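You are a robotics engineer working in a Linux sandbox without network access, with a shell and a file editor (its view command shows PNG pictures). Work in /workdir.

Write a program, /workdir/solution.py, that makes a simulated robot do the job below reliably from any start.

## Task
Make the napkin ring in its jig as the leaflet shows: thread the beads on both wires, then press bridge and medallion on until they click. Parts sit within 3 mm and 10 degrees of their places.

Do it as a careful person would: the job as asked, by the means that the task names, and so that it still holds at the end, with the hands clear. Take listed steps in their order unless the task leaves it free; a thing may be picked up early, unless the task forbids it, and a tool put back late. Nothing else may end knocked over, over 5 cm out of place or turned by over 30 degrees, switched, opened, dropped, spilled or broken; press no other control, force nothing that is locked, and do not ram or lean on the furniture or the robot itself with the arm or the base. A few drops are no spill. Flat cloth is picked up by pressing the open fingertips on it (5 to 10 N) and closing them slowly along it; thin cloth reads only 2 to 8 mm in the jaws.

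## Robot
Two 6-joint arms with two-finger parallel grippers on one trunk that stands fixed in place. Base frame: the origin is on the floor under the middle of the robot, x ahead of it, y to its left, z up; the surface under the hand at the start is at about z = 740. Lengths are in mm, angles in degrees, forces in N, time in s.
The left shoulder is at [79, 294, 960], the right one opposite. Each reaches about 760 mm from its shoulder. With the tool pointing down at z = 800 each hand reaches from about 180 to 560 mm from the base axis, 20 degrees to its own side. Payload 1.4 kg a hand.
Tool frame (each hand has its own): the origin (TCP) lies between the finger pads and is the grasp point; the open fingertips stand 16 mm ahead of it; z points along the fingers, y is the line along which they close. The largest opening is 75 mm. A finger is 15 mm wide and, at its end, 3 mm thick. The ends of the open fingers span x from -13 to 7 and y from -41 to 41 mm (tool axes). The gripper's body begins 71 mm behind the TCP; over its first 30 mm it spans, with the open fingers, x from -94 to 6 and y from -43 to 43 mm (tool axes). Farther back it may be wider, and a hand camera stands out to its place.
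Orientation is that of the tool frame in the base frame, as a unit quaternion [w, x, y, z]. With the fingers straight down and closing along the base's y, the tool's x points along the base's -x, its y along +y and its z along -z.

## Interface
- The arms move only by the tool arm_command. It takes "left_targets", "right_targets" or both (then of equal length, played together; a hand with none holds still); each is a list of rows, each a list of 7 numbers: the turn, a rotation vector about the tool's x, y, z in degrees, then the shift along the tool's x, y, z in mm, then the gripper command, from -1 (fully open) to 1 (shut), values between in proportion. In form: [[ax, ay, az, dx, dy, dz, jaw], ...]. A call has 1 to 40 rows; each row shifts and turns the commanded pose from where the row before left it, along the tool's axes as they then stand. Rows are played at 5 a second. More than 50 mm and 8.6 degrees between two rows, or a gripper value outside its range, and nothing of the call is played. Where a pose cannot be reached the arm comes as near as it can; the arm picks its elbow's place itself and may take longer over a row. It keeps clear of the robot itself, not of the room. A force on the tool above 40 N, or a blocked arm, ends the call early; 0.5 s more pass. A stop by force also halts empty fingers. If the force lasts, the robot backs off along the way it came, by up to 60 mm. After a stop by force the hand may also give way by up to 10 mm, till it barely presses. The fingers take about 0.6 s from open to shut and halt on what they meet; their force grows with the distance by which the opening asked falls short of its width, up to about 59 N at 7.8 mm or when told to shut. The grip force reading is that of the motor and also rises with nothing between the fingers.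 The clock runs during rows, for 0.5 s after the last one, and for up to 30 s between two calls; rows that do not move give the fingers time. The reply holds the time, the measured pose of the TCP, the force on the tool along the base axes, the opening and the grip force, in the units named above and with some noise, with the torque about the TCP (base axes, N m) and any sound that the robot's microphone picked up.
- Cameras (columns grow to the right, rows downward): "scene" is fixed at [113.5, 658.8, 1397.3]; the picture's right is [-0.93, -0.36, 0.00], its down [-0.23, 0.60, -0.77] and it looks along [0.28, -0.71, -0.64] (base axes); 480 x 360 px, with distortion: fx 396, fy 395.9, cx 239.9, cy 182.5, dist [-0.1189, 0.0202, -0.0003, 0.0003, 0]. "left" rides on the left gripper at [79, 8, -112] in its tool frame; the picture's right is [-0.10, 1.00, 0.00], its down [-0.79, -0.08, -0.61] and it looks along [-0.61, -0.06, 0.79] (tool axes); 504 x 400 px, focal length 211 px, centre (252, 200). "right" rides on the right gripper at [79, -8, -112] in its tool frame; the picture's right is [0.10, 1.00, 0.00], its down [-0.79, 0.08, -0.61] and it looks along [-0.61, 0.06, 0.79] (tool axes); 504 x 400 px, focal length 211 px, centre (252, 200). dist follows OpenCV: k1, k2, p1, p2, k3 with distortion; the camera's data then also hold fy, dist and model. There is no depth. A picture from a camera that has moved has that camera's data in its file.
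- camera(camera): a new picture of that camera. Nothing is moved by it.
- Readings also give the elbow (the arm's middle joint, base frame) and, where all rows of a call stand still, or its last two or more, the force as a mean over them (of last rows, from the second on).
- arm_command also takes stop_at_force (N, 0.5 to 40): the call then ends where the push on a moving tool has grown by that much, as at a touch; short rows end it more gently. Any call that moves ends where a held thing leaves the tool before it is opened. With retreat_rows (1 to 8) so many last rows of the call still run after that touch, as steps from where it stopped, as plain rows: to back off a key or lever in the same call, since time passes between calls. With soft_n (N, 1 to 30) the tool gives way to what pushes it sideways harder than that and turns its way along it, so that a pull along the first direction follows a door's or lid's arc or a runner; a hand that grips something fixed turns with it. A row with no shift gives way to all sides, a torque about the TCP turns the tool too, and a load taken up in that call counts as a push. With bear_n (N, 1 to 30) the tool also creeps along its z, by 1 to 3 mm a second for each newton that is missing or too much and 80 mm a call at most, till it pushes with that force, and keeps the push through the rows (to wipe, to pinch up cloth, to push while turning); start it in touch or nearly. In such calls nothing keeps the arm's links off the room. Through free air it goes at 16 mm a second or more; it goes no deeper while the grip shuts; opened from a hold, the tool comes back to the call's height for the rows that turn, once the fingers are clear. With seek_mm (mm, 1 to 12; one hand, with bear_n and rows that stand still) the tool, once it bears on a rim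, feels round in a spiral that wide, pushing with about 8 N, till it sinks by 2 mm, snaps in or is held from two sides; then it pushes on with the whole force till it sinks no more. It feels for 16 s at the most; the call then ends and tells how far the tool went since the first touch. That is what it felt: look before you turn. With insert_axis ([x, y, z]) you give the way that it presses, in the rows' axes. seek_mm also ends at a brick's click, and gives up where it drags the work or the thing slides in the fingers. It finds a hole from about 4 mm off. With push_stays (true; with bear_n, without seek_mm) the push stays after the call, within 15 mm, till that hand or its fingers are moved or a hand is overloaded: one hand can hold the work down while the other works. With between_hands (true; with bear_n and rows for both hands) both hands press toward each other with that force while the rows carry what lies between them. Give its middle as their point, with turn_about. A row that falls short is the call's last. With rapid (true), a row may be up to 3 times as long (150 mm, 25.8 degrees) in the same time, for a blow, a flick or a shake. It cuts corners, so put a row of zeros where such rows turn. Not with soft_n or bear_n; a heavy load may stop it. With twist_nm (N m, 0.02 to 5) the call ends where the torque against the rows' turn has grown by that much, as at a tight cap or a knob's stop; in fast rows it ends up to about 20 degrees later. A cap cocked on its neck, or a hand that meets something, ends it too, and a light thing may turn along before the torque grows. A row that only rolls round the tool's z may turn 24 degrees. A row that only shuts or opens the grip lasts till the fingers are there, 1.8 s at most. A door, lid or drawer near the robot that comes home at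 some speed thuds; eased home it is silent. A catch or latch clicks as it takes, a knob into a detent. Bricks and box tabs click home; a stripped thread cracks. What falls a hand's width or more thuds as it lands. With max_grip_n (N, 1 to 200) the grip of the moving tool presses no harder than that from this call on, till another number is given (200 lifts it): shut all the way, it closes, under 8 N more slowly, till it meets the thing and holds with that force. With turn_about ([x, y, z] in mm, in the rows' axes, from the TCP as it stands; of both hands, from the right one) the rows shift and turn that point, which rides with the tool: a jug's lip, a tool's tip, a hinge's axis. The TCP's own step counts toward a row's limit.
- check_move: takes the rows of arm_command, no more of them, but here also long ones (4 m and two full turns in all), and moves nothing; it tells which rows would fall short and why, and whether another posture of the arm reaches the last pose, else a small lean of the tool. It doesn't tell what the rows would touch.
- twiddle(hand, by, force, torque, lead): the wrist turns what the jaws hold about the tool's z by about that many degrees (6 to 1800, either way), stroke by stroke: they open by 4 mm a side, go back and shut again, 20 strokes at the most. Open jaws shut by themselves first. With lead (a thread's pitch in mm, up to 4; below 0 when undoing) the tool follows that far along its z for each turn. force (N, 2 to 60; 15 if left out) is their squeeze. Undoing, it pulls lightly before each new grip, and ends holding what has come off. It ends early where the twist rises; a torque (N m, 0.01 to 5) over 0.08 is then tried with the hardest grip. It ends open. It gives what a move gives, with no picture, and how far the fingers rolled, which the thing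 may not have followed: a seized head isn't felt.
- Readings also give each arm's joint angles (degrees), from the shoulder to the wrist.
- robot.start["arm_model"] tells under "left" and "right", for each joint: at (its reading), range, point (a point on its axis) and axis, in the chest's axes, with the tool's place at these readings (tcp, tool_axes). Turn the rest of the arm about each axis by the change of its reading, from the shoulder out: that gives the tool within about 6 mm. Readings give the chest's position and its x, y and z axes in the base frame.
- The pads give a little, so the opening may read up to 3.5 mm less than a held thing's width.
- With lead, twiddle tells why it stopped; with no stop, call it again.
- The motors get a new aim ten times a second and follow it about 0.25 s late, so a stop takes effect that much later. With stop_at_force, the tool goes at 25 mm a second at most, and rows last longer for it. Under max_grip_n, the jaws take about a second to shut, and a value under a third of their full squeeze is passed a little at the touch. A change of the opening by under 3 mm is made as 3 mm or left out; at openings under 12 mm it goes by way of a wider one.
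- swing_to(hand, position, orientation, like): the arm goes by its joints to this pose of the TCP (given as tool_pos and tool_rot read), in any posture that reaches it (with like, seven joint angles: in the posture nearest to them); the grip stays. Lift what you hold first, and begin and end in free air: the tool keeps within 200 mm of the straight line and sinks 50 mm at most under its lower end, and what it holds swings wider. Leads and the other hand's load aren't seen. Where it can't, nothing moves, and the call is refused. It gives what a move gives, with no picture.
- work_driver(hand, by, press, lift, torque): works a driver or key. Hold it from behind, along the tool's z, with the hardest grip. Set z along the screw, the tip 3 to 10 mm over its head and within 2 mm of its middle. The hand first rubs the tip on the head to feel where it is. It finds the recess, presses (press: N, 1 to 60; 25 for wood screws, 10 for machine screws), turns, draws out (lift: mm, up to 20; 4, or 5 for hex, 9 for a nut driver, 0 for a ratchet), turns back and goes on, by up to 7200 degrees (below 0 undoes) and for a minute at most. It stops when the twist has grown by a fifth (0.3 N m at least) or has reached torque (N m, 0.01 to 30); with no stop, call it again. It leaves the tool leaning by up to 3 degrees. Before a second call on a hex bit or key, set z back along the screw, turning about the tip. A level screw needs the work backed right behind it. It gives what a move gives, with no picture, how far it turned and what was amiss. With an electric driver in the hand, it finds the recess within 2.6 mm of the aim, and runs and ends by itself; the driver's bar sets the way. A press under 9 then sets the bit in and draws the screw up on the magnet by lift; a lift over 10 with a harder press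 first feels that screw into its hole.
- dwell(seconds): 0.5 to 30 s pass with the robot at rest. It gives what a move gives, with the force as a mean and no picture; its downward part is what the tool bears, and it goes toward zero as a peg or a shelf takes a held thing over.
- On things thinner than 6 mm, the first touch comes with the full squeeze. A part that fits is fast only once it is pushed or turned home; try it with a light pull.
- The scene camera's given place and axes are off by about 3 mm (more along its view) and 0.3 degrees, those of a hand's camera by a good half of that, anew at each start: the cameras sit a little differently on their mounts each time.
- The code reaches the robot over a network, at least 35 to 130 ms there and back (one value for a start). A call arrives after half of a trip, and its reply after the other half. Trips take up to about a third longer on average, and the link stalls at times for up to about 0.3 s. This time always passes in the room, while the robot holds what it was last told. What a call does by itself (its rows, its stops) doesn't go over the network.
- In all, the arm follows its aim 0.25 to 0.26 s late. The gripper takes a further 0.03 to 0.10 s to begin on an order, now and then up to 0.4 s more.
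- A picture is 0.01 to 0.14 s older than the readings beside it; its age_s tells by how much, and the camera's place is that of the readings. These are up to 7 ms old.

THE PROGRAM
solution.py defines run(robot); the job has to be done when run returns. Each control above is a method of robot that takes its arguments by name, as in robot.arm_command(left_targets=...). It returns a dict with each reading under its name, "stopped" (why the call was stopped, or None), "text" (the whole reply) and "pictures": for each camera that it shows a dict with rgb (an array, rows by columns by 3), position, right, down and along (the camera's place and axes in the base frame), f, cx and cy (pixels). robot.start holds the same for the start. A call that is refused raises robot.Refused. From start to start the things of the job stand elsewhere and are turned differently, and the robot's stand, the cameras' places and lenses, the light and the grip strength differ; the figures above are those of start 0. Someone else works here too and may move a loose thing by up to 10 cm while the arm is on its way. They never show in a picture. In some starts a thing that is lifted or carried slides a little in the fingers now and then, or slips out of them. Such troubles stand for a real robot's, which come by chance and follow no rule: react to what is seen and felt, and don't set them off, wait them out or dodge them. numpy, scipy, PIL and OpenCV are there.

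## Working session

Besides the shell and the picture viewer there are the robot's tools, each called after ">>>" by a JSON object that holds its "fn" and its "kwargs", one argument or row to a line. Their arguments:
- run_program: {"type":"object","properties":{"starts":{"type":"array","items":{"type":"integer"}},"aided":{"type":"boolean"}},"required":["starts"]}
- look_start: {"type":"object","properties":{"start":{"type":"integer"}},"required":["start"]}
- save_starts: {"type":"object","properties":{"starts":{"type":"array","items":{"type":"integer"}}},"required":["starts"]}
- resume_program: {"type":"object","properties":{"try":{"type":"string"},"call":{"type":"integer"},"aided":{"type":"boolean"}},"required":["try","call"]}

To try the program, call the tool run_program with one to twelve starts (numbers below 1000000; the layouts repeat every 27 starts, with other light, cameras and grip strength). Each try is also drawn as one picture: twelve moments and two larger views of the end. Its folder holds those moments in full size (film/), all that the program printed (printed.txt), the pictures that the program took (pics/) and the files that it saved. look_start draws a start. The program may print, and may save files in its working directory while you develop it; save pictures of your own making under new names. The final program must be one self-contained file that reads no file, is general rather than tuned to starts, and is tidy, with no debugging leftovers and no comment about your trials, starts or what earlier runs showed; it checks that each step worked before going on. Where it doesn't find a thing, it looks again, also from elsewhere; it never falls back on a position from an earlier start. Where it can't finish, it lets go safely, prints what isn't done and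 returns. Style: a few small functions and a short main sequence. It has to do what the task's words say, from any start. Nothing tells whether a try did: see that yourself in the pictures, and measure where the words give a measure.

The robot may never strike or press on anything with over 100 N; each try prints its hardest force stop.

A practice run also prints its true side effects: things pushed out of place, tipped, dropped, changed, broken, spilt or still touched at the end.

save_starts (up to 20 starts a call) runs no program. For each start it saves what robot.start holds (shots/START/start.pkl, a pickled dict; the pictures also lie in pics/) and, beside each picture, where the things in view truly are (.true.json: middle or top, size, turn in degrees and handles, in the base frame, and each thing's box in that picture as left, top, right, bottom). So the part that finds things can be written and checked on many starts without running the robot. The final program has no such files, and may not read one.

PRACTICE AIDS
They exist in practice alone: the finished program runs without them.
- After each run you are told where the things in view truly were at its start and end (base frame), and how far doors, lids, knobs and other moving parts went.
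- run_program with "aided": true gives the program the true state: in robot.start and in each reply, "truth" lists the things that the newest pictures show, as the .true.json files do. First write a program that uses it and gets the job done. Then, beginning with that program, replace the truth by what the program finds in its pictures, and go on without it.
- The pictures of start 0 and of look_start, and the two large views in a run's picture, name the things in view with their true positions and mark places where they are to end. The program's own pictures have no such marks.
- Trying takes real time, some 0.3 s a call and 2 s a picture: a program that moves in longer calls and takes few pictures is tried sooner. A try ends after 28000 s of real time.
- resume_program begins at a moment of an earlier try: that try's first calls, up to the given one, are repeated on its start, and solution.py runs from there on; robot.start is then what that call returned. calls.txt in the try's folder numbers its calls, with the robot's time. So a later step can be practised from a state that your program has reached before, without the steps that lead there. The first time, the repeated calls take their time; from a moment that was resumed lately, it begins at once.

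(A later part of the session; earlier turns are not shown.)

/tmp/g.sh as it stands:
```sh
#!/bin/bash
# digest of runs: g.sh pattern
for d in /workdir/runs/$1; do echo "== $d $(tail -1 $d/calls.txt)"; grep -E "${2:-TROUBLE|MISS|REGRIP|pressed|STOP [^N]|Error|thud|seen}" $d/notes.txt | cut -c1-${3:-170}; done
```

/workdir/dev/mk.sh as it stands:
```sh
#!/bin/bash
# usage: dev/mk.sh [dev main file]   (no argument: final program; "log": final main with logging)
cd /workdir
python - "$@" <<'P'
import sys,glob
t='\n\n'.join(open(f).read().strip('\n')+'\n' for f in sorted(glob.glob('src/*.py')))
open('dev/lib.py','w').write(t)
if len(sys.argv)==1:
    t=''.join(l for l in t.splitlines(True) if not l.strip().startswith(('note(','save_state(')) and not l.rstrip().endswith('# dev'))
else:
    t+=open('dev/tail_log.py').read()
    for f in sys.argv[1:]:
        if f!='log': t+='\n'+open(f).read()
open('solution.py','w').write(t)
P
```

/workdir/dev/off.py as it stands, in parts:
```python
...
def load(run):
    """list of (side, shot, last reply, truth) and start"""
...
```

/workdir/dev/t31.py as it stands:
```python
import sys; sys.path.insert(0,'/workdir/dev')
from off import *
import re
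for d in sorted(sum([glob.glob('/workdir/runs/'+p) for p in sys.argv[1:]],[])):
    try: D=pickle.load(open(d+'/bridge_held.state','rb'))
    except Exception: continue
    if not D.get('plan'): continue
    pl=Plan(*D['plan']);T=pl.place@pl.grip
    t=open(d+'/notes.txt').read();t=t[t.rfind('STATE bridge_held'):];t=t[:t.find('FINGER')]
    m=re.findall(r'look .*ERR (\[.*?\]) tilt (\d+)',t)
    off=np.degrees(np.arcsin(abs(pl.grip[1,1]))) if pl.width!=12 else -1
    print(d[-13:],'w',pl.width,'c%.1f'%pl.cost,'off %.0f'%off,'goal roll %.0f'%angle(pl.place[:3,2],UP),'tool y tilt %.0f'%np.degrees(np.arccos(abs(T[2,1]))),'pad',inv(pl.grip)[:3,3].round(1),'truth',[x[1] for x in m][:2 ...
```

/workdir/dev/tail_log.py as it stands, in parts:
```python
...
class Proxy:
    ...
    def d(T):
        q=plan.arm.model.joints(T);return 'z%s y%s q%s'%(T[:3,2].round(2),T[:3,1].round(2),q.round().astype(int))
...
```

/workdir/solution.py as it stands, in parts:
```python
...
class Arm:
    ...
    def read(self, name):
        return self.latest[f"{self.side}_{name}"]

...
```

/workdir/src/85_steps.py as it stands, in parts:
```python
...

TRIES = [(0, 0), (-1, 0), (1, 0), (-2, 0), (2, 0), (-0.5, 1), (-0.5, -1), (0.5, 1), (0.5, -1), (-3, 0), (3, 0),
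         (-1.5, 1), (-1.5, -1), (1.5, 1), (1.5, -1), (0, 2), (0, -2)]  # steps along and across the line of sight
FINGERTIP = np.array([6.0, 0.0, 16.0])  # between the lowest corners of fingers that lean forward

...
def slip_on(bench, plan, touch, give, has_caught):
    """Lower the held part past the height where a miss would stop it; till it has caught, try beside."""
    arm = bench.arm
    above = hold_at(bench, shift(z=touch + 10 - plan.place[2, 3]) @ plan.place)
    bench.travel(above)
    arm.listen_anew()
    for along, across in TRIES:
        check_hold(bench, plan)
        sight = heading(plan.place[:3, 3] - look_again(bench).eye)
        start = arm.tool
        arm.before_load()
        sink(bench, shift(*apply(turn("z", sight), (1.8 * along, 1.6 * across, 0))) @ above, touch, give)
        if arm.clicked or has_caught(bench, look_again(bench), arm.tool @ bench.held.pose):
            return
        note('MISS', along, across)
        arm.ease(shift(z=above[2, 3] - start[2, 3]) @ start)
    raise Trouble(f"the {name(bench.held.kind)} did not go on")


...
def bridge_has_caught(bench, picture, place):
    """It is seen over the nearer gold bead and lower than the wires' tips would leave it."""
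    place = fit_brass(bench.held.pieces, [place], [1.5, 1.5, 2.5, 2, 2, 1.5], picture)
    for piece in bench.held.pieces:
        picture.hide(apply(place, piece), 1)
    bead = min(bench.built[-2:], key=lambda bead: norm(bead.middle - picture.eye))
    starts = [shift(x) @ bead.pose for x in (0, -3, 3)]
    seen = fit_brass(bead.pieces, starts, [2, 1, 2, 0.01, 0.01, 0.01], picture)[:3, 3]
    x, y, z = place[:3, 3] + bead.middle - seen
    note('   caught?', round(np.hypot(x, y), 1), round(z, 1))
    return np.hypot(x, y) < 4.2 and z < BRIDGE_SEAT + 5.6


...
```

```bash
cd /workdir; /tmp/g.sh '028*' 'DROP|TROUBLE|MISS|REGRIP|STOP [^N]|Error|thud' 150 | grep -v "no medallion" | cut -c1-150; grep -E "parts" runs/028_start1105/notes.txt | tail -2 | cut -c1-300; python - <<'E'
import pickle
L=pickle.load(open('/workdir/runs/028_start1105/log.pkl','rb'))
print([t for n,k,d in L if d.get('truth') for t in d['truth'] if 'medal' in t['name']][-1])
E
```

```text
== /workdir/runs/028_start1082 792 1050.7 s arm_command
[56/75] DROP at [-45.    79.71  58.71]
[59/78] TROUBLE the white bead is not in the fingers as it should be
[214/276] DROP at [-194.91   77.7    65.53]
[217/279] TROUBLE the white bead is not in the fingers as it should be
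[264/349] REGRIP 1.2 left w15.0 pad[ 2.5  0.  11.2] pick z[ 0.09 -0.64 -0.76] y[ 0.99  0.14 -0.  ] q[-29  39 113   0  32  43] | put [-170.   90.    6.
[327/426] arm_command STOP stopped in row 8 (right hand): the held thing left the tool; the commanded pose is now the measured one []
[327/426] TROUBLE the right arm was stopped on its way
[374/493] REGRIP 1.2 right w16.0 pad[ 2.5  3.  12.7] pick z[ 0.57  0.3  -0.77] y[-0.46  0.89  0.  ] q[22 68 57 18 -3 -7] | put [-170.   30.    7.] z[ 
[384/505] DROP at [ 91.43 -12.86  89.72]
[546/720] MISS 0 0
[559/735] MISS -1 0
[571/749] MISS 1 0
== /workdir/runs/028_start1098 1005 1338.7 s arm_command
[24/36] DROP at [37.29 23.91 98.13]
[27/39] TROUBLE the white bead is not in the fingers as it should be
[169/224] DROP at [100.34  35.54  95.57]
[172/227] TROUBLE the white bead is not in the fingers as it should be
[239/318] MISS 0 0
[252/333] MISS -1 0
[266/349] MISS 1 0
[284/369] MISS -2 0
[301/388] MISS 2 0
[313/402] MISS -0.5 1
[327/418] MISS -0.5 -1
[340/433] MISS 0.5 1
[354/449] MISS 0.5 -1
[367/464] MISS -3 0
[382/481] MISS 3 0
[396/497] MISS -1.5 1
[409/512] MISS -1.5 -1
[427/532] MISS 1.5 1
[446/553] MISS 1.5 -1
[461/570] MISS 0 2
[477/588] MISS 0 -2
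[478/589] TROUBLE the white bead did not go on
[519/660] REGRIP 2.5 right w17.0 pad[ 1.   0.  11.2] pick z[ 0.58  0.47 -0.67] y[-0.63  0.78  0.  ] q[ 24  74  49   7 -12  -8] | put [-170. -150.    9
[562/724] REGRIP 1.9 right w17.0 pad[ 1.   0.  11.2] pick z[-0.35  0.16 -0.92] y[0.42 0.91 0.  ] q[  7  43 109  44 -12  32] | put [-70. -20.   9.] z[ 
[671/861] DROP at [-73.71  40.99  83.42]
[674/864] TROUBLE the bridge is not in the fingers as it should be
== /workdir/runs/028_start1099 640 891.5 s arm_command
[55/74] DROP at [-22.58 -31.44 118.41]
[56/75] arm_command STOP None ['heard: thud']
[58/77] TROUBLE the white bead is not in the fingers as it should be
[172/227] DROP at [-28.51 -12.53 114.3 ]
[175/230] TROUBLE the white bead is not in the fingers as it should be
[393/511] REGRIP 3.3 left w56.0 pad[-0.5 -0.   8.2] pick z[ 0.57 -0.22 -0.79] y[ 0.36  0.93 -0.  ] q[-21  72  47  21  -1  -1] | put [-170. -150.   13.
[404/524] DROP at [ -8.53 -76.34 121.09]
[405/525] arm_command STOP None ['heard: thud']
[432/568] REGRIP 2.7 right w56.0 pad[-4.5  0.  10.4] pick z[ 0.17  0.08 -0.98] y[0.93 0.33 0.19] q[ 28  58  69  43   3 101] | put [-170.  -30.   13.] 
== /workdir/runs/028_start1100 671 955.3 s arm_command
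[51/70] DROP at [ -2.9  -30.2  134.92]
[54/73] TROUBLE the white bead is not in the fingers as it should be
[170/225] DROP at [ -3.5   16.39 125.72]
[173/228] TROUBLE the white bead is not in the fingers as it should be
[194/265] REGRIP 4.6 right w17.0 pad[ 2.5  0.  12. ] pick z[ 0.04  0.64 -0.77] y[-1.    0.06 -0.  ] q[ 28  37 116   5 -33 -48] | put [-170. -150.    9
[402/527] DROP at [-81.63  23.64  80.1 ]
[405/530] TROUBLE the medallion is not in the fingers as it should be
[429/569] TROUBLE the medallion is not in the fingers as it should be
== /workdir/runs/028_start1101 610 834.4 s arm_command
[55/74] DROP at [-86.72 -41.33  79.49]
[58/77] TROUBLE the white bead is not in the fingers as it should be
[252/328] DROP at [ 33.79 -76.56 101.45]
[255/331] TROUBLE the gold bead is not in the fingers as it should be
[309/407] DROP at [ 76.35 -60.4   77.92]
[312/410] TROUBLE the bridge is not in the fingers as it should be
== /workdir/runs/028_start1102 599 838.8 s arm_command
[84/110] DROP at [60.   17.5  67.09]
[87/113] TROUBLE the blue bead is not in the fingers as it should be
[217/281] MISS 0 0
[248/319] DROP at [  6.26 148.11  67.01]
[251/322] TROUBLE the gold bead is not in the fingers as it should be
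[401/515] DROP at [-145.66  -32.26   66.72]
[405/519] TROUBLE the medallion is not in the fingers as it should be
== /workdir/runs/028_start1104 498 707.5 s arm_command
[51/70] DROP at [ -1.76 -30.89 135.08]
[54/73] TROUBLE the white bead is not in the fingers as it should be
[214/273] DROP at [-136.12  -61.18   76.06]
[217/276] TROUBLE the gold bead is not in the fingers as it should be
[270/351] DROP at [ 14.79 -79.53  96.3 ]
[273/354] TROUBLE the bridge is not in the fingers as it should be
== /workdir/runs/028_start1105 820 1212.2 s arm_command
[106/139] DROP at [-23.79 -40.4  113.43]
[109/142] TROUBLE the blue bead is not in the fingers as it should be
[222/291] DROP at [  0.03  30.96 125.5 ]
[225/294] TROUBLE the gold bead is not in the fingers as it should be
[281/364] MISS 0 0
[362/470] DROP at [ -5.26  -1.73 134.76]
[365/473] TROUBLE the medallion is not in the fingers as it should be
[540/802] parts [('green', array([-48., 126.,  17.])), ('green', array([ 48., 174.,  17.])), ('gold', array([-102.,   26.,    6.])), ('gold', array([-78.,  -8.,   6.])), ('gold', array([-114.,   12.,    6.]))] [ -0.07 191.  ]
[549/819] parts [('green', array([-48., 126.,  17.])), ('green', array([ 48., 174.,  17.])), ('gold', array([-102.,   26.,    6.])), ('gold', array([-80., -10.,   6.])), ('gold', array([-114.,    7.,    6.]))] [ -0.07 191.07]
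{'name': 'jar medallion', 'centre': [433.0, 57.0, 746.0], 'size': [56.0, 56.0, 12.0], 'yaw': -87.0, 'tilt': 180, 'foot_top_z': [740.0, 752.0]}
```

View /workdir/runs/028_start1105/film.png

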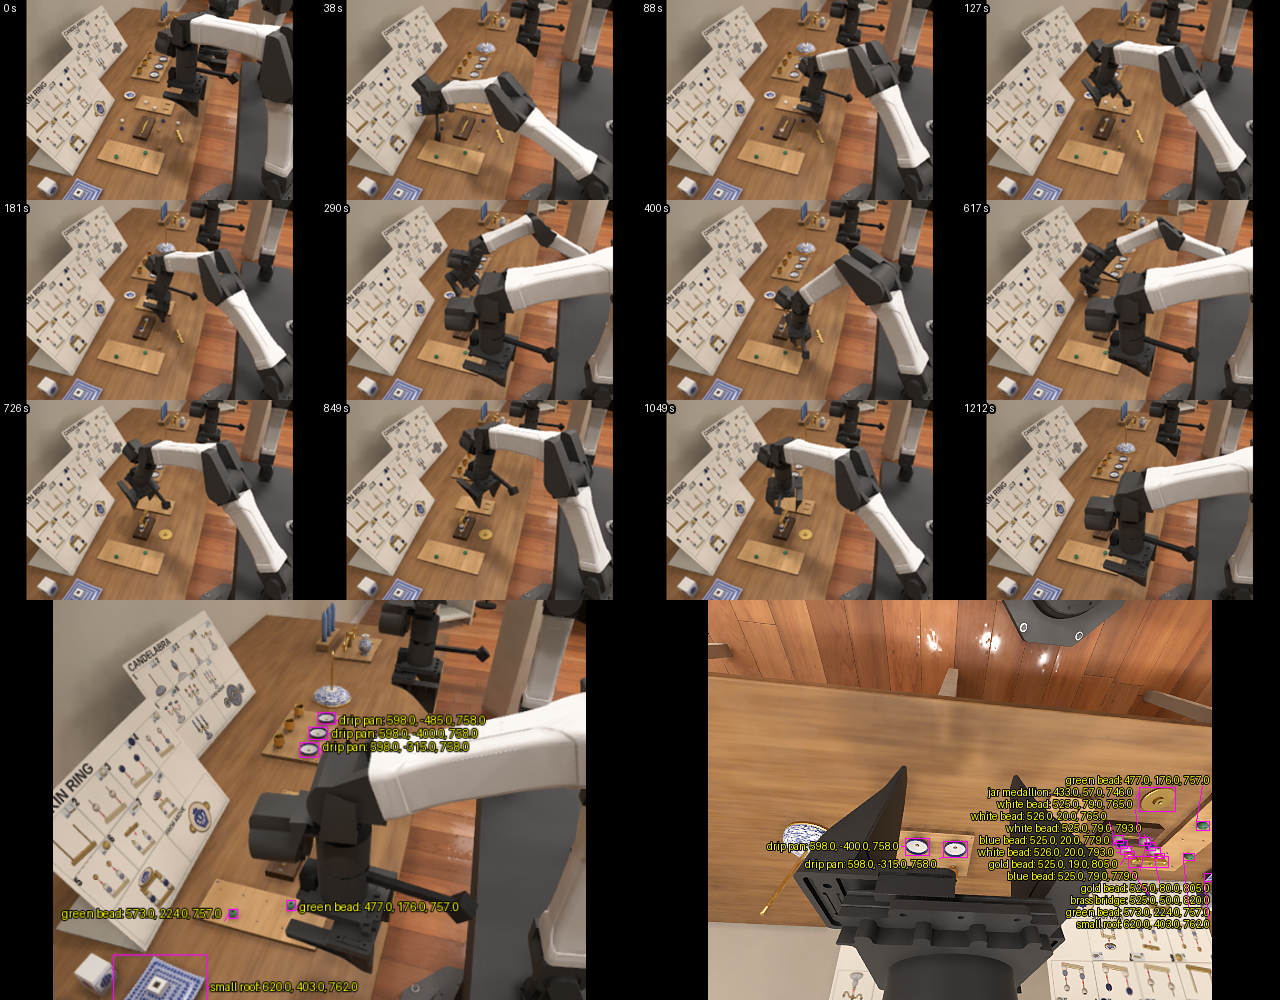

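```bash
cd /workdir && awk -F'[][/]' '$2>=300 && $2<=392' runs/028_start1082/notes.txt | cut -c1-260; echo; awk -F'[][/]' '$2>=172 && $2<=253' runs/028_start1098/notes.txt | grep -v steer| cut -c1-330; awk -F'[][/]' '$2>=477 && $2<=565' runs/028_start1098/notes.txt | grep -v steer| cut -c1-260; echo; awk -F'[][/]' '$2>=402 && $2<=470' runs/028_start1100/notes.txt | grep -v steer| cut -c1-260
```

```text
[300/393]    steer 1.4 [-0.56 30.8  89.01] [-0.03  0.11 -0.07] [1.8, -1.5, 0.0]
[301/394]    steer 1.5 [-0.17 30.51 88.7 ] [-0.06  0.   -0.05] [-2.4, 1.5, 0.0]
[302/395]    steer 2.0 [-0.17 29.62 87.19] [-0.06  0.   -0.05] [-0.6, -0.5, 0.7]
[303/396]    steer 2.0 [-0.57 29.64 84.78] [-0.06  0.01 -0.05] [1.7, -0.4, 0.4]
[304/397]    steer 2.0 [ 0.42 30.25 82.78] [-0.06  0.01 -0.05] [-2.4, 0.9, 0.9]
[305/398]    steer 2.0 [ 1.24 30.05 81.67] [-0.06  0.   -0.05] [0.0, 0.4, 0.6]
[306/399]    steer 1.0 [-0.29 29.3  80.25] [ 0.01  0.1  -0.17] [-1.7, 0.1, 0.0]
[307/400]    steer 1.9 [-0.41 30.14 78.96] [ 0.28 -0.12 -0.06] [1.9, -1.9, 0.0]
[308/401]    steer 2.0 [ 0.45 30.07 77.05] [ 0.08 -0.16  0.12] [-2.8, 1.6, -0.1]
[308/402]   look 0.88 [-0.16 29.32 77.6 ] ERR [-0.2  0.3 -0.4] tilt 180 yaw -13 [([525.0, -51.0, 785.0], -90.0, 0)]
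[308/402]    brass [0.86 0.86 0.86] [ 0.17 -0.32  0.54  0.16 -0.14  0.22]
[308/402]    caught? 0.4 -6.9
[310/404] opened [-0.27  0.45  0.82]
[311/405] backed [  1.13  -0.71 -19.13]
[313/408]    colours {'white': 0.0, 'blue': 0.0, 'gold': 0.9100000262260437, 'green': 0.0}
[313/408] STATE built7
[313/408] BUILT gold ERR [0.  1.  0.5] tilt 180 yaw -13
[316/413] inspected gold [-167.3   -47.59    5.26] [ 0. -0.  1.] ERR [-0.3 -0.6  0.3] tilt 0 yaw 142
[316/413] plan 1.1 right w15.0 pad[ 2.5  0.  12.7] pick z[ 0.38  0.32 -0.87] y[-0.64  0.77  0.  ] q[ 33  28 131  -6  -4  -9] | put [  0. -30.  84.] z[ 0.43  0.25 -0.87] y[-0.5   0.87  0.  ] q[25 44 79 30 -3 -8]
[318/416] pregrasp 1.0 [-0.04 -0.19 -0.16] ERR [-0.3 -0.8  0.1] tilt 0 yaw 142
[325/424] grasp [-0.07  0.05  0.19] 13.5 [0.9, 2.3, 0.1]
[327/426] arm_command STOP stopped in row 8 (right hand): the held thing left the tool; the commanded pose is now the measured one []
[327/426] TROUBLE the right arm was stopped on its way
[330/430]    colours {'white': 0.0, 'blue': 0.0, 'gold': 0.0, 'green': 0.0}
[331/432]    colours {'white': 0.0, 'blue': 0.0, 'gold': 0.0, 'green': 0.0}
[332/434]    colours {'white': 0.0, 'blue': 0.0, 'gold': 0.3199999928474426, 'green': 0.0}
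[342/452] parts [('medallion', array([  10., -139.,   22.])), ('bridge', array([96., -9.,  6.])), ('green', array([-48., 126.,  17.])), ('green', array([ 48., 174.,  17.])), ('gold', array([-101.,  -28.,    6.]))] [  0.05 215.4 ]
[345/457] inspected gold [-100.46  -27.46    5.36] [-0.  0.  1.] ERR [-0.5 -0.5  0.4] tilt 0 yaw 159
[345/457] plan 1.0 right w15.0 pad[ 2.5  0.  12.7] pick z[ 0.47  0.27 -0.84] y[-0.5   0.87 -0.  ] q[ 32  36 116  -2   0  -2] | put [  0. -30.  84.] z[ 0.47  0.27 -0.84] y[-0.5   0.87  0.  ] q[25 42 83 25 -3 -8]
[347/460] pregrasp 0.8 [-0.33  0.03 -0.29] ERR [-0.8 -0.4  0.1] tilt 0 yaw 159
[354/468] grasp [-0.55  0.35 -0.36] 13.7 [0.4, 1.1, -0.5]
[356/471]   look 0.86 [ -0.84 -30.3   97.36] ERR [-0.8 -0.3 -0.6] tilt 0 yaw 159 [([525.0, -51.0, 785.0], -90.0, 0)]
[357/472]    steer 1.6 [ -0.42 -30.87  94.76] [0.07 0.1  0.28] [-0.3, 0.7, 0.8]
[358/473]    steer 1.5 [  0.32 -30.23  93.56] [0.14 0.12 0.42] [-2.3, -0.9, 0.5]
[359/474]    steer 2.0 [ -0.47 -29.57  91.65] [-0.21 -0.1   0.17] [1.3, 0.3, 1.0]
[360/475]    steer 2.0 [ -1.08 -30.    89.52] [ 0.09  0.13 -0.2 ] [-0.1, 0.4, 0.3]
[361/476]    steer 1.3 [ -0.19 -30.66  87.59] [ 0.09  0.01 -0.1 ] [-1.8, -0.5, 0.9]
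[362/477]    steer 2.0 [ -0.61 -29.98  85.25] [ 0.13 -0.12 -0.08] [0.4, 0.2, 0.2]
[363/478]    steer 2.0 [  0.01 -30.55  82.74] [ 0.16 -0.23 -0.08] [-3.7, -1.6, 0.3]
[364/479]    steer 2.0 [ -0.46 -30.24  80.91] [ 0.27 -0.2  -0.05] [2.6, 1.0, 0.0]
[365/480]    steer 2.0 [  0.47 -30.63  79.41] [ 0.07 -0.02  0.03] [1.2, 1.7, 0.6]
[366/481]    steer 1.8 [  0.03 -29.75  77.55] [-0.24  0.15  0.05] [-0.3, -0.1, 1.1]
[366/482]   look 0.84 [ -0.01 -29.62  77.67] ERR [-0.  -0.6 -0.3] tilt 0 yaw 159 [([525.0, -50.0, 785.0], -90.0, 0)]
[366/482]    brass [0.89 0.92 0.89] [ 0.13 -0.17 -0.81  0.14 -0.17 -0.47]
[366/482]    caught? 0.6 -6.8
[368/484] opened [0.36 0.01 0.15]
[369/485] backed [ -0.57   0.46 -18.18]
[371/488]    colours {'white': 0.0, 'blue': 0.0, 'gold': 0.9100000262260437, 'green': 0.0}
[371/488] STATE built8
[371/488] BUILT gold ERR [ 0.  -1.   0.5] tilt 1 yaw 158
[374/493] inspected bridge [97.07 -9.76  5.66] [ 0.46 -0.89 -0.  ] ERR [ 0.4 -0.4 -0.3] tilt 90 yaw 27
[374/493] REGRIP 1.2 right w16.0 pad[ 2.5  3.  12.7] pick z[ 0.57  0.3  -0.77] y[-0.46  0.89  0.  ] q[22 68 57 18 -3 -7] | put [-170.   30.    7.] z[ 0.45  0.45 -0.77] y[-0.71  0.71  0.  ] q[ 42  32 130 -19  -2  -5]
[376/496] pregrasp 0.78 [-0.31  1.18  0.2 ] ERR [ 0.1  0.7 -0.1] tilt 90 yaw 27
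[382/503] grasp [0.11 0.43 1.08] 15.0 [0.4, -0.6, 0.8]
[384/505] DROP at [ 91.43 -12.86  89.72]
[391/513] opened [-0.24 -0.14 -0.06]
[392/514] backed [ -0.4    0.74 -19.44]

[172/227] TROUBLE the white bead is not in the fingers as it should be
[175/231]    colours {'white': 0.009999999776482582, 'blue': 0.0, 'gold': 0.0, 'green': 0.0}
[176/233]    colours {'white': 0.0, 'blue': 0.0, 'gold': 0.0, 'green': 0.0}
[177/235]    colours {'white': 0.38999998569488525, 'blue': 0.0, 'gold': 0.0, 'green': 0.0}
[186/252] parts [('medallion', array([-115.,   27.,   12.])), ('bridge', array([-154.,  118.,    6.])), ('green', array([-48., 126.,  17.])), ('green', array([ 48., 174.,  17.])), ('gold', array([109.,  68.,   6.])), ('gold', array([-191.,  -64.,    6.])), ('white', array([  10., -144.,   17.])), ('white', array([182.,  48.,   7
[189/257] inspected white [   9.3  -142.95   16.54] [0. 0. 1.] ERR [ 0.3  0.1 -0.5] tilt 0 yaw 113
[189/257] plan 0.5 right w17.0 pad[ 1.   0.  11.2] pick z[ 0.24  0.09 -0.97] y[-0.34  0.94 -0.  ] q[14 42 96 24 -2 -4] | put [ 0. 30. 86.] z[ 0.2   0.17 -0.97] y[-0.64  0.77  0.  ] q[35 50 65 48 -2 -3]
[191/260] pregrasp 1.0 [-0.28 -0.01 -0.15] ERR [ 0.   0.  -0.6] tilt 0 yaw 113
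[196/266] grasp [-1.26  0.78  0.27] 15.8 [1.7, 0.4, 4.3]
[198/269]   look 0.87 [-0.24 29.19 98.23] ERR [-0.2  0.2  0.2] tilt 0 yaw 139 [([475.0, -50.0, 785.0], -90.0, 0)]
[208/280]   look 0.89 [-0.1  28.83 77.25] ERR [-0.1 -0.2  0.3] tilt 0 yaw 139 [([475.0, -51.0, 785.0], -90.0, 0)]
[208/280]    brass [0.55 0.57 0.45] [ 0.18 -0.31 -1.04  0.15 -0.23 -0.24]
[208/280]    caught? 0.9 -8.7
[211/283] opened [ 0.22 -0.09  0.04]
[212/284] backed [ -0.53  -0.43 -18.45]
[214/287]    colours {'white': 1.0, 'blue': 0.0, 'gold': 0.0, 'green': 0.0}
[214/287] STATE built5
[214/287] BUILT white ERR [0. 0. 0.] tilt 0 yaw 140
[216/291] inspected white [181.85  46.35   7.45] [-0. -0.  1.] ERR [ 0.9 -0.6 -0.5] tilt 116 yaw -30
[216/291] plan 0.8 right w17.0 pad[ 2.5  0.  11.2] pick z[ 0.56  0.47 -0.68] y[-0.64  0.77  0.  ] q[ 24  72  52   7 -13  -9] | put [  0. -30.  86.] z[ 0.64  0.37 -0.68] y[-0.5   0.87  0.  ] q[ 28  23 124 -18  -3   1]
[218/294] pregrasp 0.74 [-0.71  0.98  0.38] ERR [ 0.1  0.3 -0.2] tilt 116 yaw -30
[223/300] grasp [-1.06 -0.5   1.42] 14.9 [1.8, -0.4, 0.0]
[225/303]   look 0.78 [ -1.15 -30.17  99.04] ERR [-1.1 -1.2 -1. ] tilt 115 yaw -42 [([475.0, -50.0, 785.0], -90.0, 0)]
[239/318]   look 0.78 [  0.91 -27.9   85.82] ERR [-1.1 -0.9 -1.2] tilt 115 yaw -42 [([475.0, -51.0, 785.0], -90.0, 0)]
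[239/318]    brass [0.88 0.9  0.88] [ 0.13 -0.42  0.21  0.17 -0.23  0.12]
[239/318]    caught? 2.7 -0.2
[239/318] MISS 0 0
[240/320]   look 0.78 [ -2.47 -29.34  93.44] ERR [-1.5 -0.3 -0.6] tilt 114 yaw -42 [([475.0, -50.0, 785.0], -90.0, 0)]
[252/333]   look 0.76 [  0.41 -30.21  86.44] ERR [-1.6 -0.2 -0.6] tilt 115 yaw -42 [([475.0, -50.0, 785.0], -90.0, 1)]
[252/333]    brass [0.98 0.98 0.95] [ 1.06  0.18 -0.22 -0.17  0.74  0.25]
[252/333]    caught? 1.1 0.4
[252/333] MISS -1 0
[253/335]   look 0.8 [ -2.05 -30.68  95.66] ERR [-1.  -0.7 -0.3] tilt 114 yaw -42 [([475.0, -50.0, 785.0], -90.0, 0)]
[477/588]   look 0.71 [  2.74 -33.64  79.43] ERR [-0.3 -0.6  3.4] tilt 111 yaw -44 [([472.0, -50.0, 785.0], -90.0, 5)]
[477/588]    brass [0.89 0.89 0.  ] [-4.22  0.3  -0.07 -0.12 -3.3   0.06]
[477/588]    caught? 8.4 -6.6
[477/588] MISS 0 -2
[478/589] TROUBLE the white bead did not go on
[486/598] opened [1.03 0.46 0.16]
[487/599] backed [ 10.96   1.29 -18.73]
[489/602]    colours {'white': 0.03999999910593033, 'blue': 0.09000000357627869, 'gold': 0.0, 'green': 0.0}
[490/604]    colours {'white': 0.019999999552965164, 'blue': 0.12999999523162842, 'gold': 0.0, 'green': 0.0}
[491/606]    colours {'white': 0.3700000047683716, 'blue': 0.009999999776482582, 'gold': 0.07000000029802322, 'green': 0.0}
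[500/623] parts [('medallion', array([-115.,   27.,   12.])), ('bridge', array([-154.,  117.,    6.])), ('green', array([-48., 126.,  17.])), ('green', array([ 48., 175.,  17.])), ('gold', array([109.,  70.,   6.])), ('gold', array([-191.,  -64.,    6.])), ('w
[514/650] parts [('medallion', array([-115.,   27.,   12.])), ('bridge', array([-154.,  117.,    6.])), ('green', array([-48., 126.,  17.])), ('green', array([ 48., 174.,  17.])), ('gold', array([109.,  70.,   6.])), ('gold', array([-191.,  -64.,    6.])), ('w
[519/660] inspected white [188.84  50.18   7.95] [-0.65 -0.76  0.03] ERR [ 0.8  0.2 -0. ] tilt 99 yaw -39
[519/660] REGRIP 2.5 right w17.0 pad[ 1.   0.  11.2] pick z[ 0.58  0.47 -0.67] y[-0.63  0.78  0.  ] q[ 24  74  49   7 -12  -8] | put [-170. -150.    9.] z[-0.35  0.35 -0.87] y[0.71 0.71 0.  ] q[  2  43 114  42 -22  44]
[521/663] pregrasp 0.65 [-0.12 -0.21 -0.37] ERR [ 0.7 -0.  -0.4] tilt 99 yaw -39
[527/670] grasp [-2.34 -0.57 -0.36] 14.9 [3.3, 1.9, 0.2]
[536/680] opened [-0.27  3.89 -0.2 ]
[541/685] backed [ -0.68   0.18 -20.51]
[556/713] parts [('medallion', array([-115.,   27.,   12.])), ('bridge', array([-154.,  117.,    6.])), ('green', array([-48., 126.,  17.])), ('green', array([ 48., 175.,  17.])), ('gold', array([109.,  70.,   6.])), ('gold', array([-191.,  -64.,    6.])), ('w
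[562/724] inspected white [-162.52 -157.74    8.03] [ 0.9  -0.41  0.17] ERR [-0.5 -0.7  0. ] tilt 81 yaw -138
[562/724] REGRIP 1.9 right w17.0 pad[ 1.   0.  11.2] pick z[-0.35  0.16 -0.92] y[0.42 0.91 0.  ] q[  7  43 109  44 -12  32] | put [-70. -20.   9.] z[ 0.52  0.52 -0.68] y[-0.71  0.71  0.  ] q[ 31  30 141 -41 -11  -8]
[564/727] pregrasp 1.0 [-0.36 -0.09 -0.04] ERR [-0.9 -0.8 -0. ] tilt 81 yaw -138

[402/527] DROP at [-81.63  23.64  80.1 ]
[405/530] TROUBLE the medallion is not in the fingers as it should be
[408/534]    seen 0.07317073170731707 [-0.04  0.98 93.65] ERR [ 75.  -19.   81.7] tilt 0 yaw -136 [([475.0, 0.0, 785.0], -90.0, 0)]
[409/536]    seen 0.014492753623188406 [-1.01 -0.74 95.7 ] ERR [ 73.9 -20.8  83.7] tilt 0 yaw -136 [([475.0, 0.0, 785.0], -90.0, 0)]
[410/538]    seen 0.0 [ 0.   0.  94.5] ERR [ 75.  -20.   82.5] tilt 0 yaw -136 [([475.0, 0.0, 785.0], -90.0, 0)]
[420/556] parts [('medallion', array([-75.,  20.,  11.])), ('green', array([-48., 126.,  17.])), ('green', array([ 48., 174.,  17.]))] [  0.03 194.18]
[422/560] inspected medallion [-75.12  19.88  11.81] [-0. -0.  1.] ERR [-0.1 -0.1 -0.2] tilt 0 yaw -136
[422/560] plan 0.8 right w56.0 pad[-4.4 -0.   7.9] pick z[ 0.34  0.02 -0.94] y[-0.07  1.    0.  ] q[45 49 87 30 13 43] | put [ 0.  0. 94.] z[ 0.22  0.26 -0.94] y[-0.77  0.64  0.  ] q[ 35  50  64  48  -5 -11]
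[424/563] pregrasp 0.88 [0.54 0.1  0.31] ERR [ 0.4 -0.   0.1] tilt 0 yaw -136
[429/569] grasp [ 0.68 -0.87  0.68] 0.0 [0.7, 0.7, 1.9]
[429/569] TROUBLE the medallion is not in the fingers as it should be
[432/573]    seen 0.09523809523809523 [ 0.8  -1.36 94.02] ERR [164.8 -20.4  82. ] tilt 0 yaw -136 [([475.0, 0.0, 785.0], -90.0, 0)]
[433/575]    seen 0.0 [ 0.   0.  94.5] ERR [164.  -19.   82.5] tilt 0 yaw -136 [([475.0, 0.0, 785.0], -90.0, 0)]
[434/577]    seen 0.0 [ 0.   0.  94.5] ERR [164.  -19.   82.5] tilt 0 yaw -136 [([475.0, 0.0, 785.0], -90.0, 0)]
[443/594] parts [('medallion', array([-164.,   18.,   12.])), ('green', array([-48., 126.,  17.])), ('green', array([ 48., 174.,  17.]))] [  0.03 194.01]
[445/598] inspected medallion [-164.25   18.54   12.31] [-0.  0.  1.] ERR [-0.2 -0.5  0.3] tilt 0 yaw -136
[445/598] plan 0.6 left w56.0 pad[-2.  -0.   6.7] pick z[ 0.15 -0.35 -0.92] y[0.92 0.4  0.  ] q[-47  32 119   8   7  20] | put [ 0.  0. 94.] z[ 0.36 -0.13 -0.92] y[0.34 0.94 0.  ] q[-37  49  68  43  -7 -14]
[447/601] pregrasp 0.9 [ 0.8  -0.04  0.04] ERR [ 0.6 -0.5  0.4] tilt 0 yaw -136
[452/607] grasp [-0.33  1.02  0.06] 54.7 [-0.5, 0.0, 2.9]
[453/608] STATE medallion_held
[454/610]   look 0.86 [ -1.08  -2.14 112.19] ERR [-1.1 -0.2  0.2] tilt 0 yaw -91 [([475.0, 0.0, 785.0], -90.0, 0)]
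[468/625]   look 0.86 [ 0.32  0.11 95.22] ERR [-0.7  0.1  0.2] tilt 0 yaw -90 [([476.0, 0.0, 784.0], -90.0, 1)]
```

```bash
cd /workdir && python dev/sinkstats.py '028*' | grep -v 1098; awk -F'[][/]' '$2>=515 && $2<=590' runs/028_start1082/notes.txt | grep -v steer| cut -c1-230; awk -F'[][/]' '$2>=195 && $2<=232' runs/028_start1102/notes.txt | grep -v steer| cut -c1-200;  awk -F'[][/]' '$2>=258 && $2<=300' runs/028_start1105/notes.txt | grep -v steer| cut -c1-200; python dev/t31.py '028*'; grep -h "caught?" runs/028*/notes.txt | awk '$4>50{print $3,$4}' | sort -k2,2n | tr '\n' ';'; grep -h pressed runs/028*/notes.txt | cut -c1-70
```

```text
white 49 free fz pct [-2.2 -1.7 -0.6  0.5  1.5  3.5  4.5]
   max fz on ok [0.8 0.8 0.8 0.9 0.9 1.  1.  1.1 1.1 1.2 1.2 1.3 1.3 1.3 1.3 1.3 1.3 1.3
 1.4 1.4 1.5 1.5 1.5 1.5 1.6 1.7 1.8 1.8 1.8 2.  2. ]
   MISS start1102 h [-0.3 -0.5 -0.2 -0.4 -0.4] fz [ 0.3  1.4 -1.1  1.2  2.8]
blue 16 free fz pct [-1.4 -1.1 -0.7  0.3  1.1  1.6  2. ]
   max fz on ok [0.8 0.9 1.  1.  1.1 1.1 1.1 1.2 1.3 1.3 1.4 1.5 1.5 1.6 1.8 2. ]
gold 15 free fz pct [-1.7 -1.2 -0.6  0.2  1.1  1.8  1.9]
   max fz on ok [0.9 1.  1.  1.1 1.1 1.1 1.2 1.3 1.3 1.5 1.5 1.6 1.8 1.9 1.9]
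bridge 9 free fz pct [-4.3 -3.7 -1.2  0.6  1.5  2.9  3. ]
   max fz on ok [1.1 2.8 3.  3.1 3.4 3.7 5.1 9.8]
   MISS start1105 h [-5.7 -6.  -5.5 -5.8 -7. ] fz [1.8 2.1 0.6 1.1 3.1]
medallion 10 free fz pct [-1.  -0.9 -0.7 -0.1  0.8  1.3  1.6]
   max fz on ok [1.6 6.3 6.7 7.4 7.8 7.9 8.4]
   MISS start1082 h [-0.1 -0.3 -0.7 -0.6 -0.6] fz [4.4 3.9 1.9 1.8 6.2]
   MISS start1082 h [ 0.4 -0.4 -1.  -1.2 -1.2] fz [-0.2  3.1  3.   1.7  5.1]
   MISS start1082 h [-0.5 -1.2 -1.9 -2.1 -2.3] fz [0.4 2.3 4.8 5.5 9.1]
[516/683] arm_command STOP None ['heard: snap']
[516/683] pressed True 71 [1.6, 3.6, 27.2] 2.517180329274453
[517/685]   look 0.89 [-0.09  0.97 81.82] [([525.0, -50.0, 785.0], -90.0, 1)]
[520/688] STATE built9
[520/688] BUILT bridge ERR [1. 0. 0.] tilt 1 yaw 90
[523/693] inspected medallion [   9.67 -139.18   21.96] [-0.  0.  1.] ERR [-0.3 -0.2 -0. ] tilt 0 yaw 104
[523/693] plan 4.7 right w56.0 pad[-2.4  0.   8.2] pick z[ 0.14 -0.56 -0.82] y[0.97 0.24 0.  ] q[21 68 48 71 34 95] | put [ 0.  0. 94.] z[ 0.    0.57 -0.82] y[-1.  0.  0.] q[ 21  58  52  59 -33 -68]
[525/696] pregrasp 0.75 [-1.44 -0.19 -0.33] ERR [-1.8 -0.4 -0.4] tilt 0 yaw 104
[531/703] grasp [-0.24  0.97  0.61] 54.5 [-2.6, -1.4, 1.1]
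[532/704] STATE medallion_held
[533/706]   look 0.74 [ -0.13  -2.   111.07] ERR [-0.1 -4.  -0.9] tilt 1 yaw -90 [([525.0, -50.0, 785.0], -90.0, 0)]
[546/720]   look 0.71 [ 1.48  0.09 99.61] ERR [-0.5 -3.9 -0.4] tilt 1 yaw -90 [([526.0, -50.0, 785.0], -90.0, 1)]
[546/720] MISS 0 0
[547/722]   look 0.72 [ -0.41  -0.28 108.29] ERR [-0.4 -3.3 -0.7] tilt 0 yaw -90 [([525.0, -50.0, 785.0], -90.0, 0)]
[559/735]   look 0.7 [ 0.78 -0.32 99.71] ERR [-0.2 -3.3 -0.3] tilt 1 yaw -90 [([525.0, -50.0, 785.0], -90.0, 0)]
[559/735] MISS -1 0
[560/737]   look 0.72 [ -1.23  -1.36 108.79] ERR [-0.2 -3.4 -1.2] tilt 0 yaw -89 [([525.0, -50.0, 785.0], -90.0, 0)]
[571/749]   look 0.72 [ 1.94  1.78 99.54] ERR [-0.1 -3.1 -0.5] tilt 1 yaw -89 [([526.0, -50.0, 785.0], -90.0, 2)]
[571/749] MISS 1 0
[572/751]   look 0.73 [ -0.3   -0.52 110.12] ERR [-0.3 -3.5 -0.9] tilt 0 yaw -89 [([525.0, -50.0, 785.0], -90.0, 0)]
[584/764]   look 0.72 [ 0.23 -3.38 94.74] ERR [ 0.2 -3.4 -1.3] tilt 0 yaw -90 [([525.0, -50.0, 785.0], -90.0, 0)]
[587/768]   look 0.71 [ 0.41 -2.75 94.92] ERR [-0.6 -3.8 -1.1] tilt 0 yaw -90 [([525.0, -50.0, 785.0], -90.0, 0)]
[590/772]   look 0.72 [ 0.27 -2.3  95.01] ERR [ 0.3 -3.3 -1. ] tilt 1 yaw -90 [([525.0, -50.0, 785.0], -90.0, 1)]
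[197/257] inspected white [ -4.6  182.07  16.77] [0. 0. 1.] ERR [ 0.4  0.1 -0.2] tilt 0 yaw 119
[197/257] plan 0.9 left w17.0 pad[ 2.5  0.  12. ] pick z[ 0.34 -0.59 -0.74] y[ 0.87  0.5  -0.  ] q[-21  40 111  -4  24  32] | put [  0. -30.  86.] z[ 0.43 -0.52 -0.74] y[0.77 0.64 0.  ] q[-45  52  69 
[199/260] pregrasp 0.86 [-0.63  0.22 -0.75] ERR [-0.2  0.3 -1. ] tilt 0 yaw 119
[204/266] grasp [-0.95  0.22  0.93] 15.8 [-0.7, 0.8, 1.2]
[206/269]   look 0.84 [ -1.18 -29.77  97.31] ERR [-1.2  1.2 -0.7] tilt 1 yaw 129 [([475.0, -100.0, 785.0], -90.0, 0)]
[217/281]   look 0.85 [  3.35 -29.34  85.91] ERR [-0.7  0.7 -0.1] tilt 1 yaw 130 [([475.0, -101.0, 785.0], -90.0, 1)]
[217/281]    brass [0.85 0.85 0.86] [-0.02 -0.35 -0.89 -0.05  0.7   0.52]
[217/281]    caught? 3.1 -0.1
[217/281] MISS 0 0
[218/283]   look 0.85 [  1.09 -29.1   93.29] ERR [-0.9  0.9 -0.7] tilt 1 yaw 130 [([475.0, -100.0, 785.0], -90.0, 0)]
[230/296]   look 0.84 [ -0.22 -28.73  79.37] ERR [-1.2  0.3 -0.6] tilt 1 yaw 130 [([475.0, -100.0, 785.0], -90.0, 0)]
[230/296]    brass [0.88 0.86 0.69] [-0.05 -0.25 -1.37 -0.08  0.29  0.58]
[230/296]    caught? 1.6 -6.6
[232/298] opened [0.68 0.15 0.53]
[260/340] pregrasp 0.64 [0.97 1.04 0.08] ERR [ 0.   1.6 -0. ] tilt 90 yaw 122
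[265/346] grasp [ 0.52 -0.25 -0.07] 15.2 [-1.7, -2.5, 1.6]
[266/347] STATE bridge_held
[267/349]   look 0.62 [-0.95 -2.27 92.9 ] ERR [-0.7 -0.3 -1.1] tilt 4 yaw 90 [([525.0, 50.0, 785.0], -90.0, 0)]
[281/364]   look 0.6 [ 2.16  0.45 77.06] ERR [-0.7  0.4 -1.9] tilt 4 yaw 90 [([526.0, 50.0, 785.0], -90.0, 3)]
[281/364]    brass [0.74] [ 1.9   0.89 -0.71 -0.69  1.63 -2.28]
[281/364]    brass [0.46 0.46 0.46] [ 0.08  0.12 -0.23 -0.    0.    0.  ]
[281/364]    caught? 4.4 76.5
[281/364] MISS 0 0
[282/366]   look 0.64 [-1.2  -2.34 90.81] ERR [-1.   0.7 -1.2] tilt 4 yaw 90 [([525.0, 49.0, 785.0], -90.0, 0)]
[291/376]   look 0.62 [-0.68 -0.22 78.57] ERR [-0.5  0.8 -1.4] tilt 4 yaw 90 [([525.0, 49.0, 785.0], -90.0, 0)]
[291/376]    brass [0.72] [ 1.72  0.79 -0.77 -0.58  1.88 -2.17]
[291/376]    brass [0.55 0.46 0.38] [ 0.17  0.53 -1.68 -0.    0.    0.  ]
[291/376]    caught? 1.2 79.5
[293/378] opened [0.41 0.08 0.05]
[294/379] backed [ -0.3    0.93 -19.16]
[296/382]    seen 0.9827586206896551 [ 0.34  0.86 77.08] ERR [ 0.4  0.9 -0.9] tilt 0 yaw 90 [([525.0, 50.0, 785.0], -90.0, 0)]
[296/382] FINGER 0 (0, 20) 2.7022377552205668
[300/388]   look 0.88 [-0.72  0.76 95.02] [([525.0, 50.0, 785.0], -90.0, 0)]
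028_start1082 w 12 c3.4 off -1 goal roll 0 tool y tilt 90 pad [ 2.5  0.  13.4] truth ['1', '0'] [ 0.1  1.2 -0.8] misses 0
028_start1098 w 12 c1.6 off -1 goal roll 0 tool y tilt 90 pad [ 2.5  0.  12. ] truth ['3', '0'] [-0.3 -0.1  1.7] misses 0
028_start1099 w 16 c5.3 off 0 goal roll 8 tool y tilt 8 pad [ 2.5  3.  12.7] truth ['8', '8'] [ 0.1 -0.8 -0.5] misses 0
028_start1100 w 16 c3.0 off 0 goal roll 4 tool y tilt 4 pad [-1.   3.  11.2] truth ['4', '3'] [-0.7 -0.9 -0.6] misses 0
028_start1101 w 16 c5.0 off 0 goal roll 4 tool y tilt 4 pad [ 2.5 -3.  12. ] truth ['5', '4'] [-0.8 -1.  -1.1] misses 0
028_start1102 w 16 c3.5 off 0 goal roll 4 tool y tilt 4 pad [-3.5  3.  11.2] truth ['5', '4'] [-0.9 -2.1 -1.8] misses 0
028_start1104 w 12 c5.7 off -1 goal roll 0 tool y tilt 90 pad [ 2.5  0.  13.4] truth ['2', '1'] [ 0.1  0.1 -2.1] misses 0
028_start1105 w 16 c2.8 off 0 goal roll 4 tool y tilt 4 pad [ 1.   3.  11.2] truth ['4', '4'] [-0.7 -0.3 -1.1] misses 1
1.7 76.1;4.4 76.5;3.2 77.2;2.6 77.3;0.4 78.0;1.0 79.2;1.2 79.5;2.7 79.7;1.0 79.8;[516/683] pressed True 71 [1.6, 3.6, 27.2] 2.517180329274453
[596/780] pressed True 12 [3.9, -4.8, 9.6] -0.4158322262302505
[740/956] pressed True 18 [2.2, 0.3, 14.5] -0.16531900114330256
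[770/993] pressed True 1 [-1.6, -0.1, 8.0] 0.264174202937312
[386/501] pressed True 38 [-1.0, 1.7, 15.6] 1.2960860054658951
[481/628] pressed True 8 [-3.7, 4.1, 10.0] 1.1860006848115887
[386/506] pressed True 27 [0.0, 0.7, 10.1] -0.2814312492466229
[494/659] pressed True 26 [-0.1, 0.1, 17.6] 0.731418375410513
[397/527] pressed True 36 [2.4, -0.2, 16.8] -0.11211763911383343
[453/598] pressed True 26 [-1.8, 1.8, 14.3] 1.626089039597474
[383/492] pressed True 13 [-0.9, -0.4, 7.5] 0.04775044241910109
[454/587] pressed True 7 [-0.1, 0.0, 11.9] 0.13786793117934337
[336/441] pressed True 14 [-3.1, -2.0, 7.0] 0.0398974042217759
[372/486] pressed True 7 [0.3, -0.7, 17.7] 0.470087297187618
[345/448] pressed True 45 [-1.8, 1.4, 21.0] 0.1910487888719672
```

```bash
cd /workdir && python - <<'E'
def sub(f,a,b):
    t=open(f).read();assert t.count(a)==1,(f,a,t.count(a));open(f,'w').write(t.replace(a,b))
sub('src/85_steps.py','''TRIES = [(0, 0), (-1, 0), (1, 0), (-2, 0), (2, 0), (-0.5, 1), (-0.5, -1), (0.5, 1), (0.5, -1), (-3, 0), (3, 0),
         (-1.5, 1), (-1.5, -1), (1.5, 1), (1.5, -1), (0, 2), (0, -2)]  # steps along and across the line of sight
''','''TRIES = [(0, 0), (-1.8, 0), (1.8, 0), (-3.6, 0), (3.6, 0),
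         (-0.9, 1.6), (-0.9, -1.6), (0.9, 1.6), (0.9, -1.6)]  # along and across the line of sight
''')
sub('src/85_steps.py','(1.8 * along, 1.6 * across, 0)','(along, across, 0)')
sub('src/85_steps.py','np.hypot(x, y) < 4.2 and','np.hypot(x, y) < 5 and')
E
dev/mk.sh; python -c "import ast;ast.parse(open('solution.py').read())"; awk 'length>120' solution.py | wc -l; wc -l solution.py; grep -nE "note\(|save_state|# dev|truth|open\(|pickle|start [0-9]|runs/" solution.py; python -m pyflakes solution.py 2>&1 | head; grep -n "#" solution.py | grep -v "^[0-9]*:# ----" | cut -c1-170
```

```text
0
1503 solution.py
python3.13: No module named pyflakes
19:JIG = (-30.0, 30.0, -60.0, 60.0, 16.0)  # boxes: x from, x to, y from, y to, height
28:BEADS = {"white": (8.5, 7.0), "blue": (8.5, 7.0), "gold": (7.5, 5.5), "green": (8.5, 7.0)}  # radius, half height
29:BRIDGE_SEAT, MEDALLION_SEAT = 77.0, 94.5  # heights of the bridge's middle and the medallion's face when home
149:          (-72, -94, 27.0)]  # z, back, thick
152:CAMERA_BOX = (-16.0, 16.0, -16.0, 16.0, -28.0, 2.0)  # in the camera's axes
154:FINGER_OUTLINE = [  # as the hand's camera sees it: x, y beyond the pad, z; and which way is out
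370:       (-8, 15.5), (-14, 12), (-17.5, 9), (-20.5, 9)]  # half the jar on the medallion, lid toward +x
573:SEARCH = {  # how many places to try, the least score, the room that one takes
868:BESIDE_PEG = 10  # the bridge's width in a grip on its top and bottom beside the peg
869:GAPS = [(14, 0), (8, 0), (10, 2.5), (10, -2.5), (10, 4), (10, -4)]  # beyond the part's width; how far off the middle
938:    slants = (part.kind == "medallion") * ((pitches + 8) / 35) ** 2  # an upright hand presses best
1012:SURVEY = [((-130, 90, 160), -10, -5), ((-20, 30, 150), -75, 10), ((50, 110, 150), -10, 25)]  # for the left arm
1154:    ray = unit(part.middle - picture.eye)  # one picture tells little along this
1192:    give = 2.0 if bench.held.kind == "bridge" else 3.3  # of the pads
1285:         (-0.9, 1.6), (-0.9, -1.6), (0.9, 1.6), (0.9, -1.6)]  # along and across the line of sight
1286:FINGERTIP = np.array([6.0, 0.0, 16.0])  # between the lowest corners of fingers that lean forward
1321:        unsure = 3 * (arm.read("ft_force")[2] < 2.5)  # without a load the lag may be friction
```

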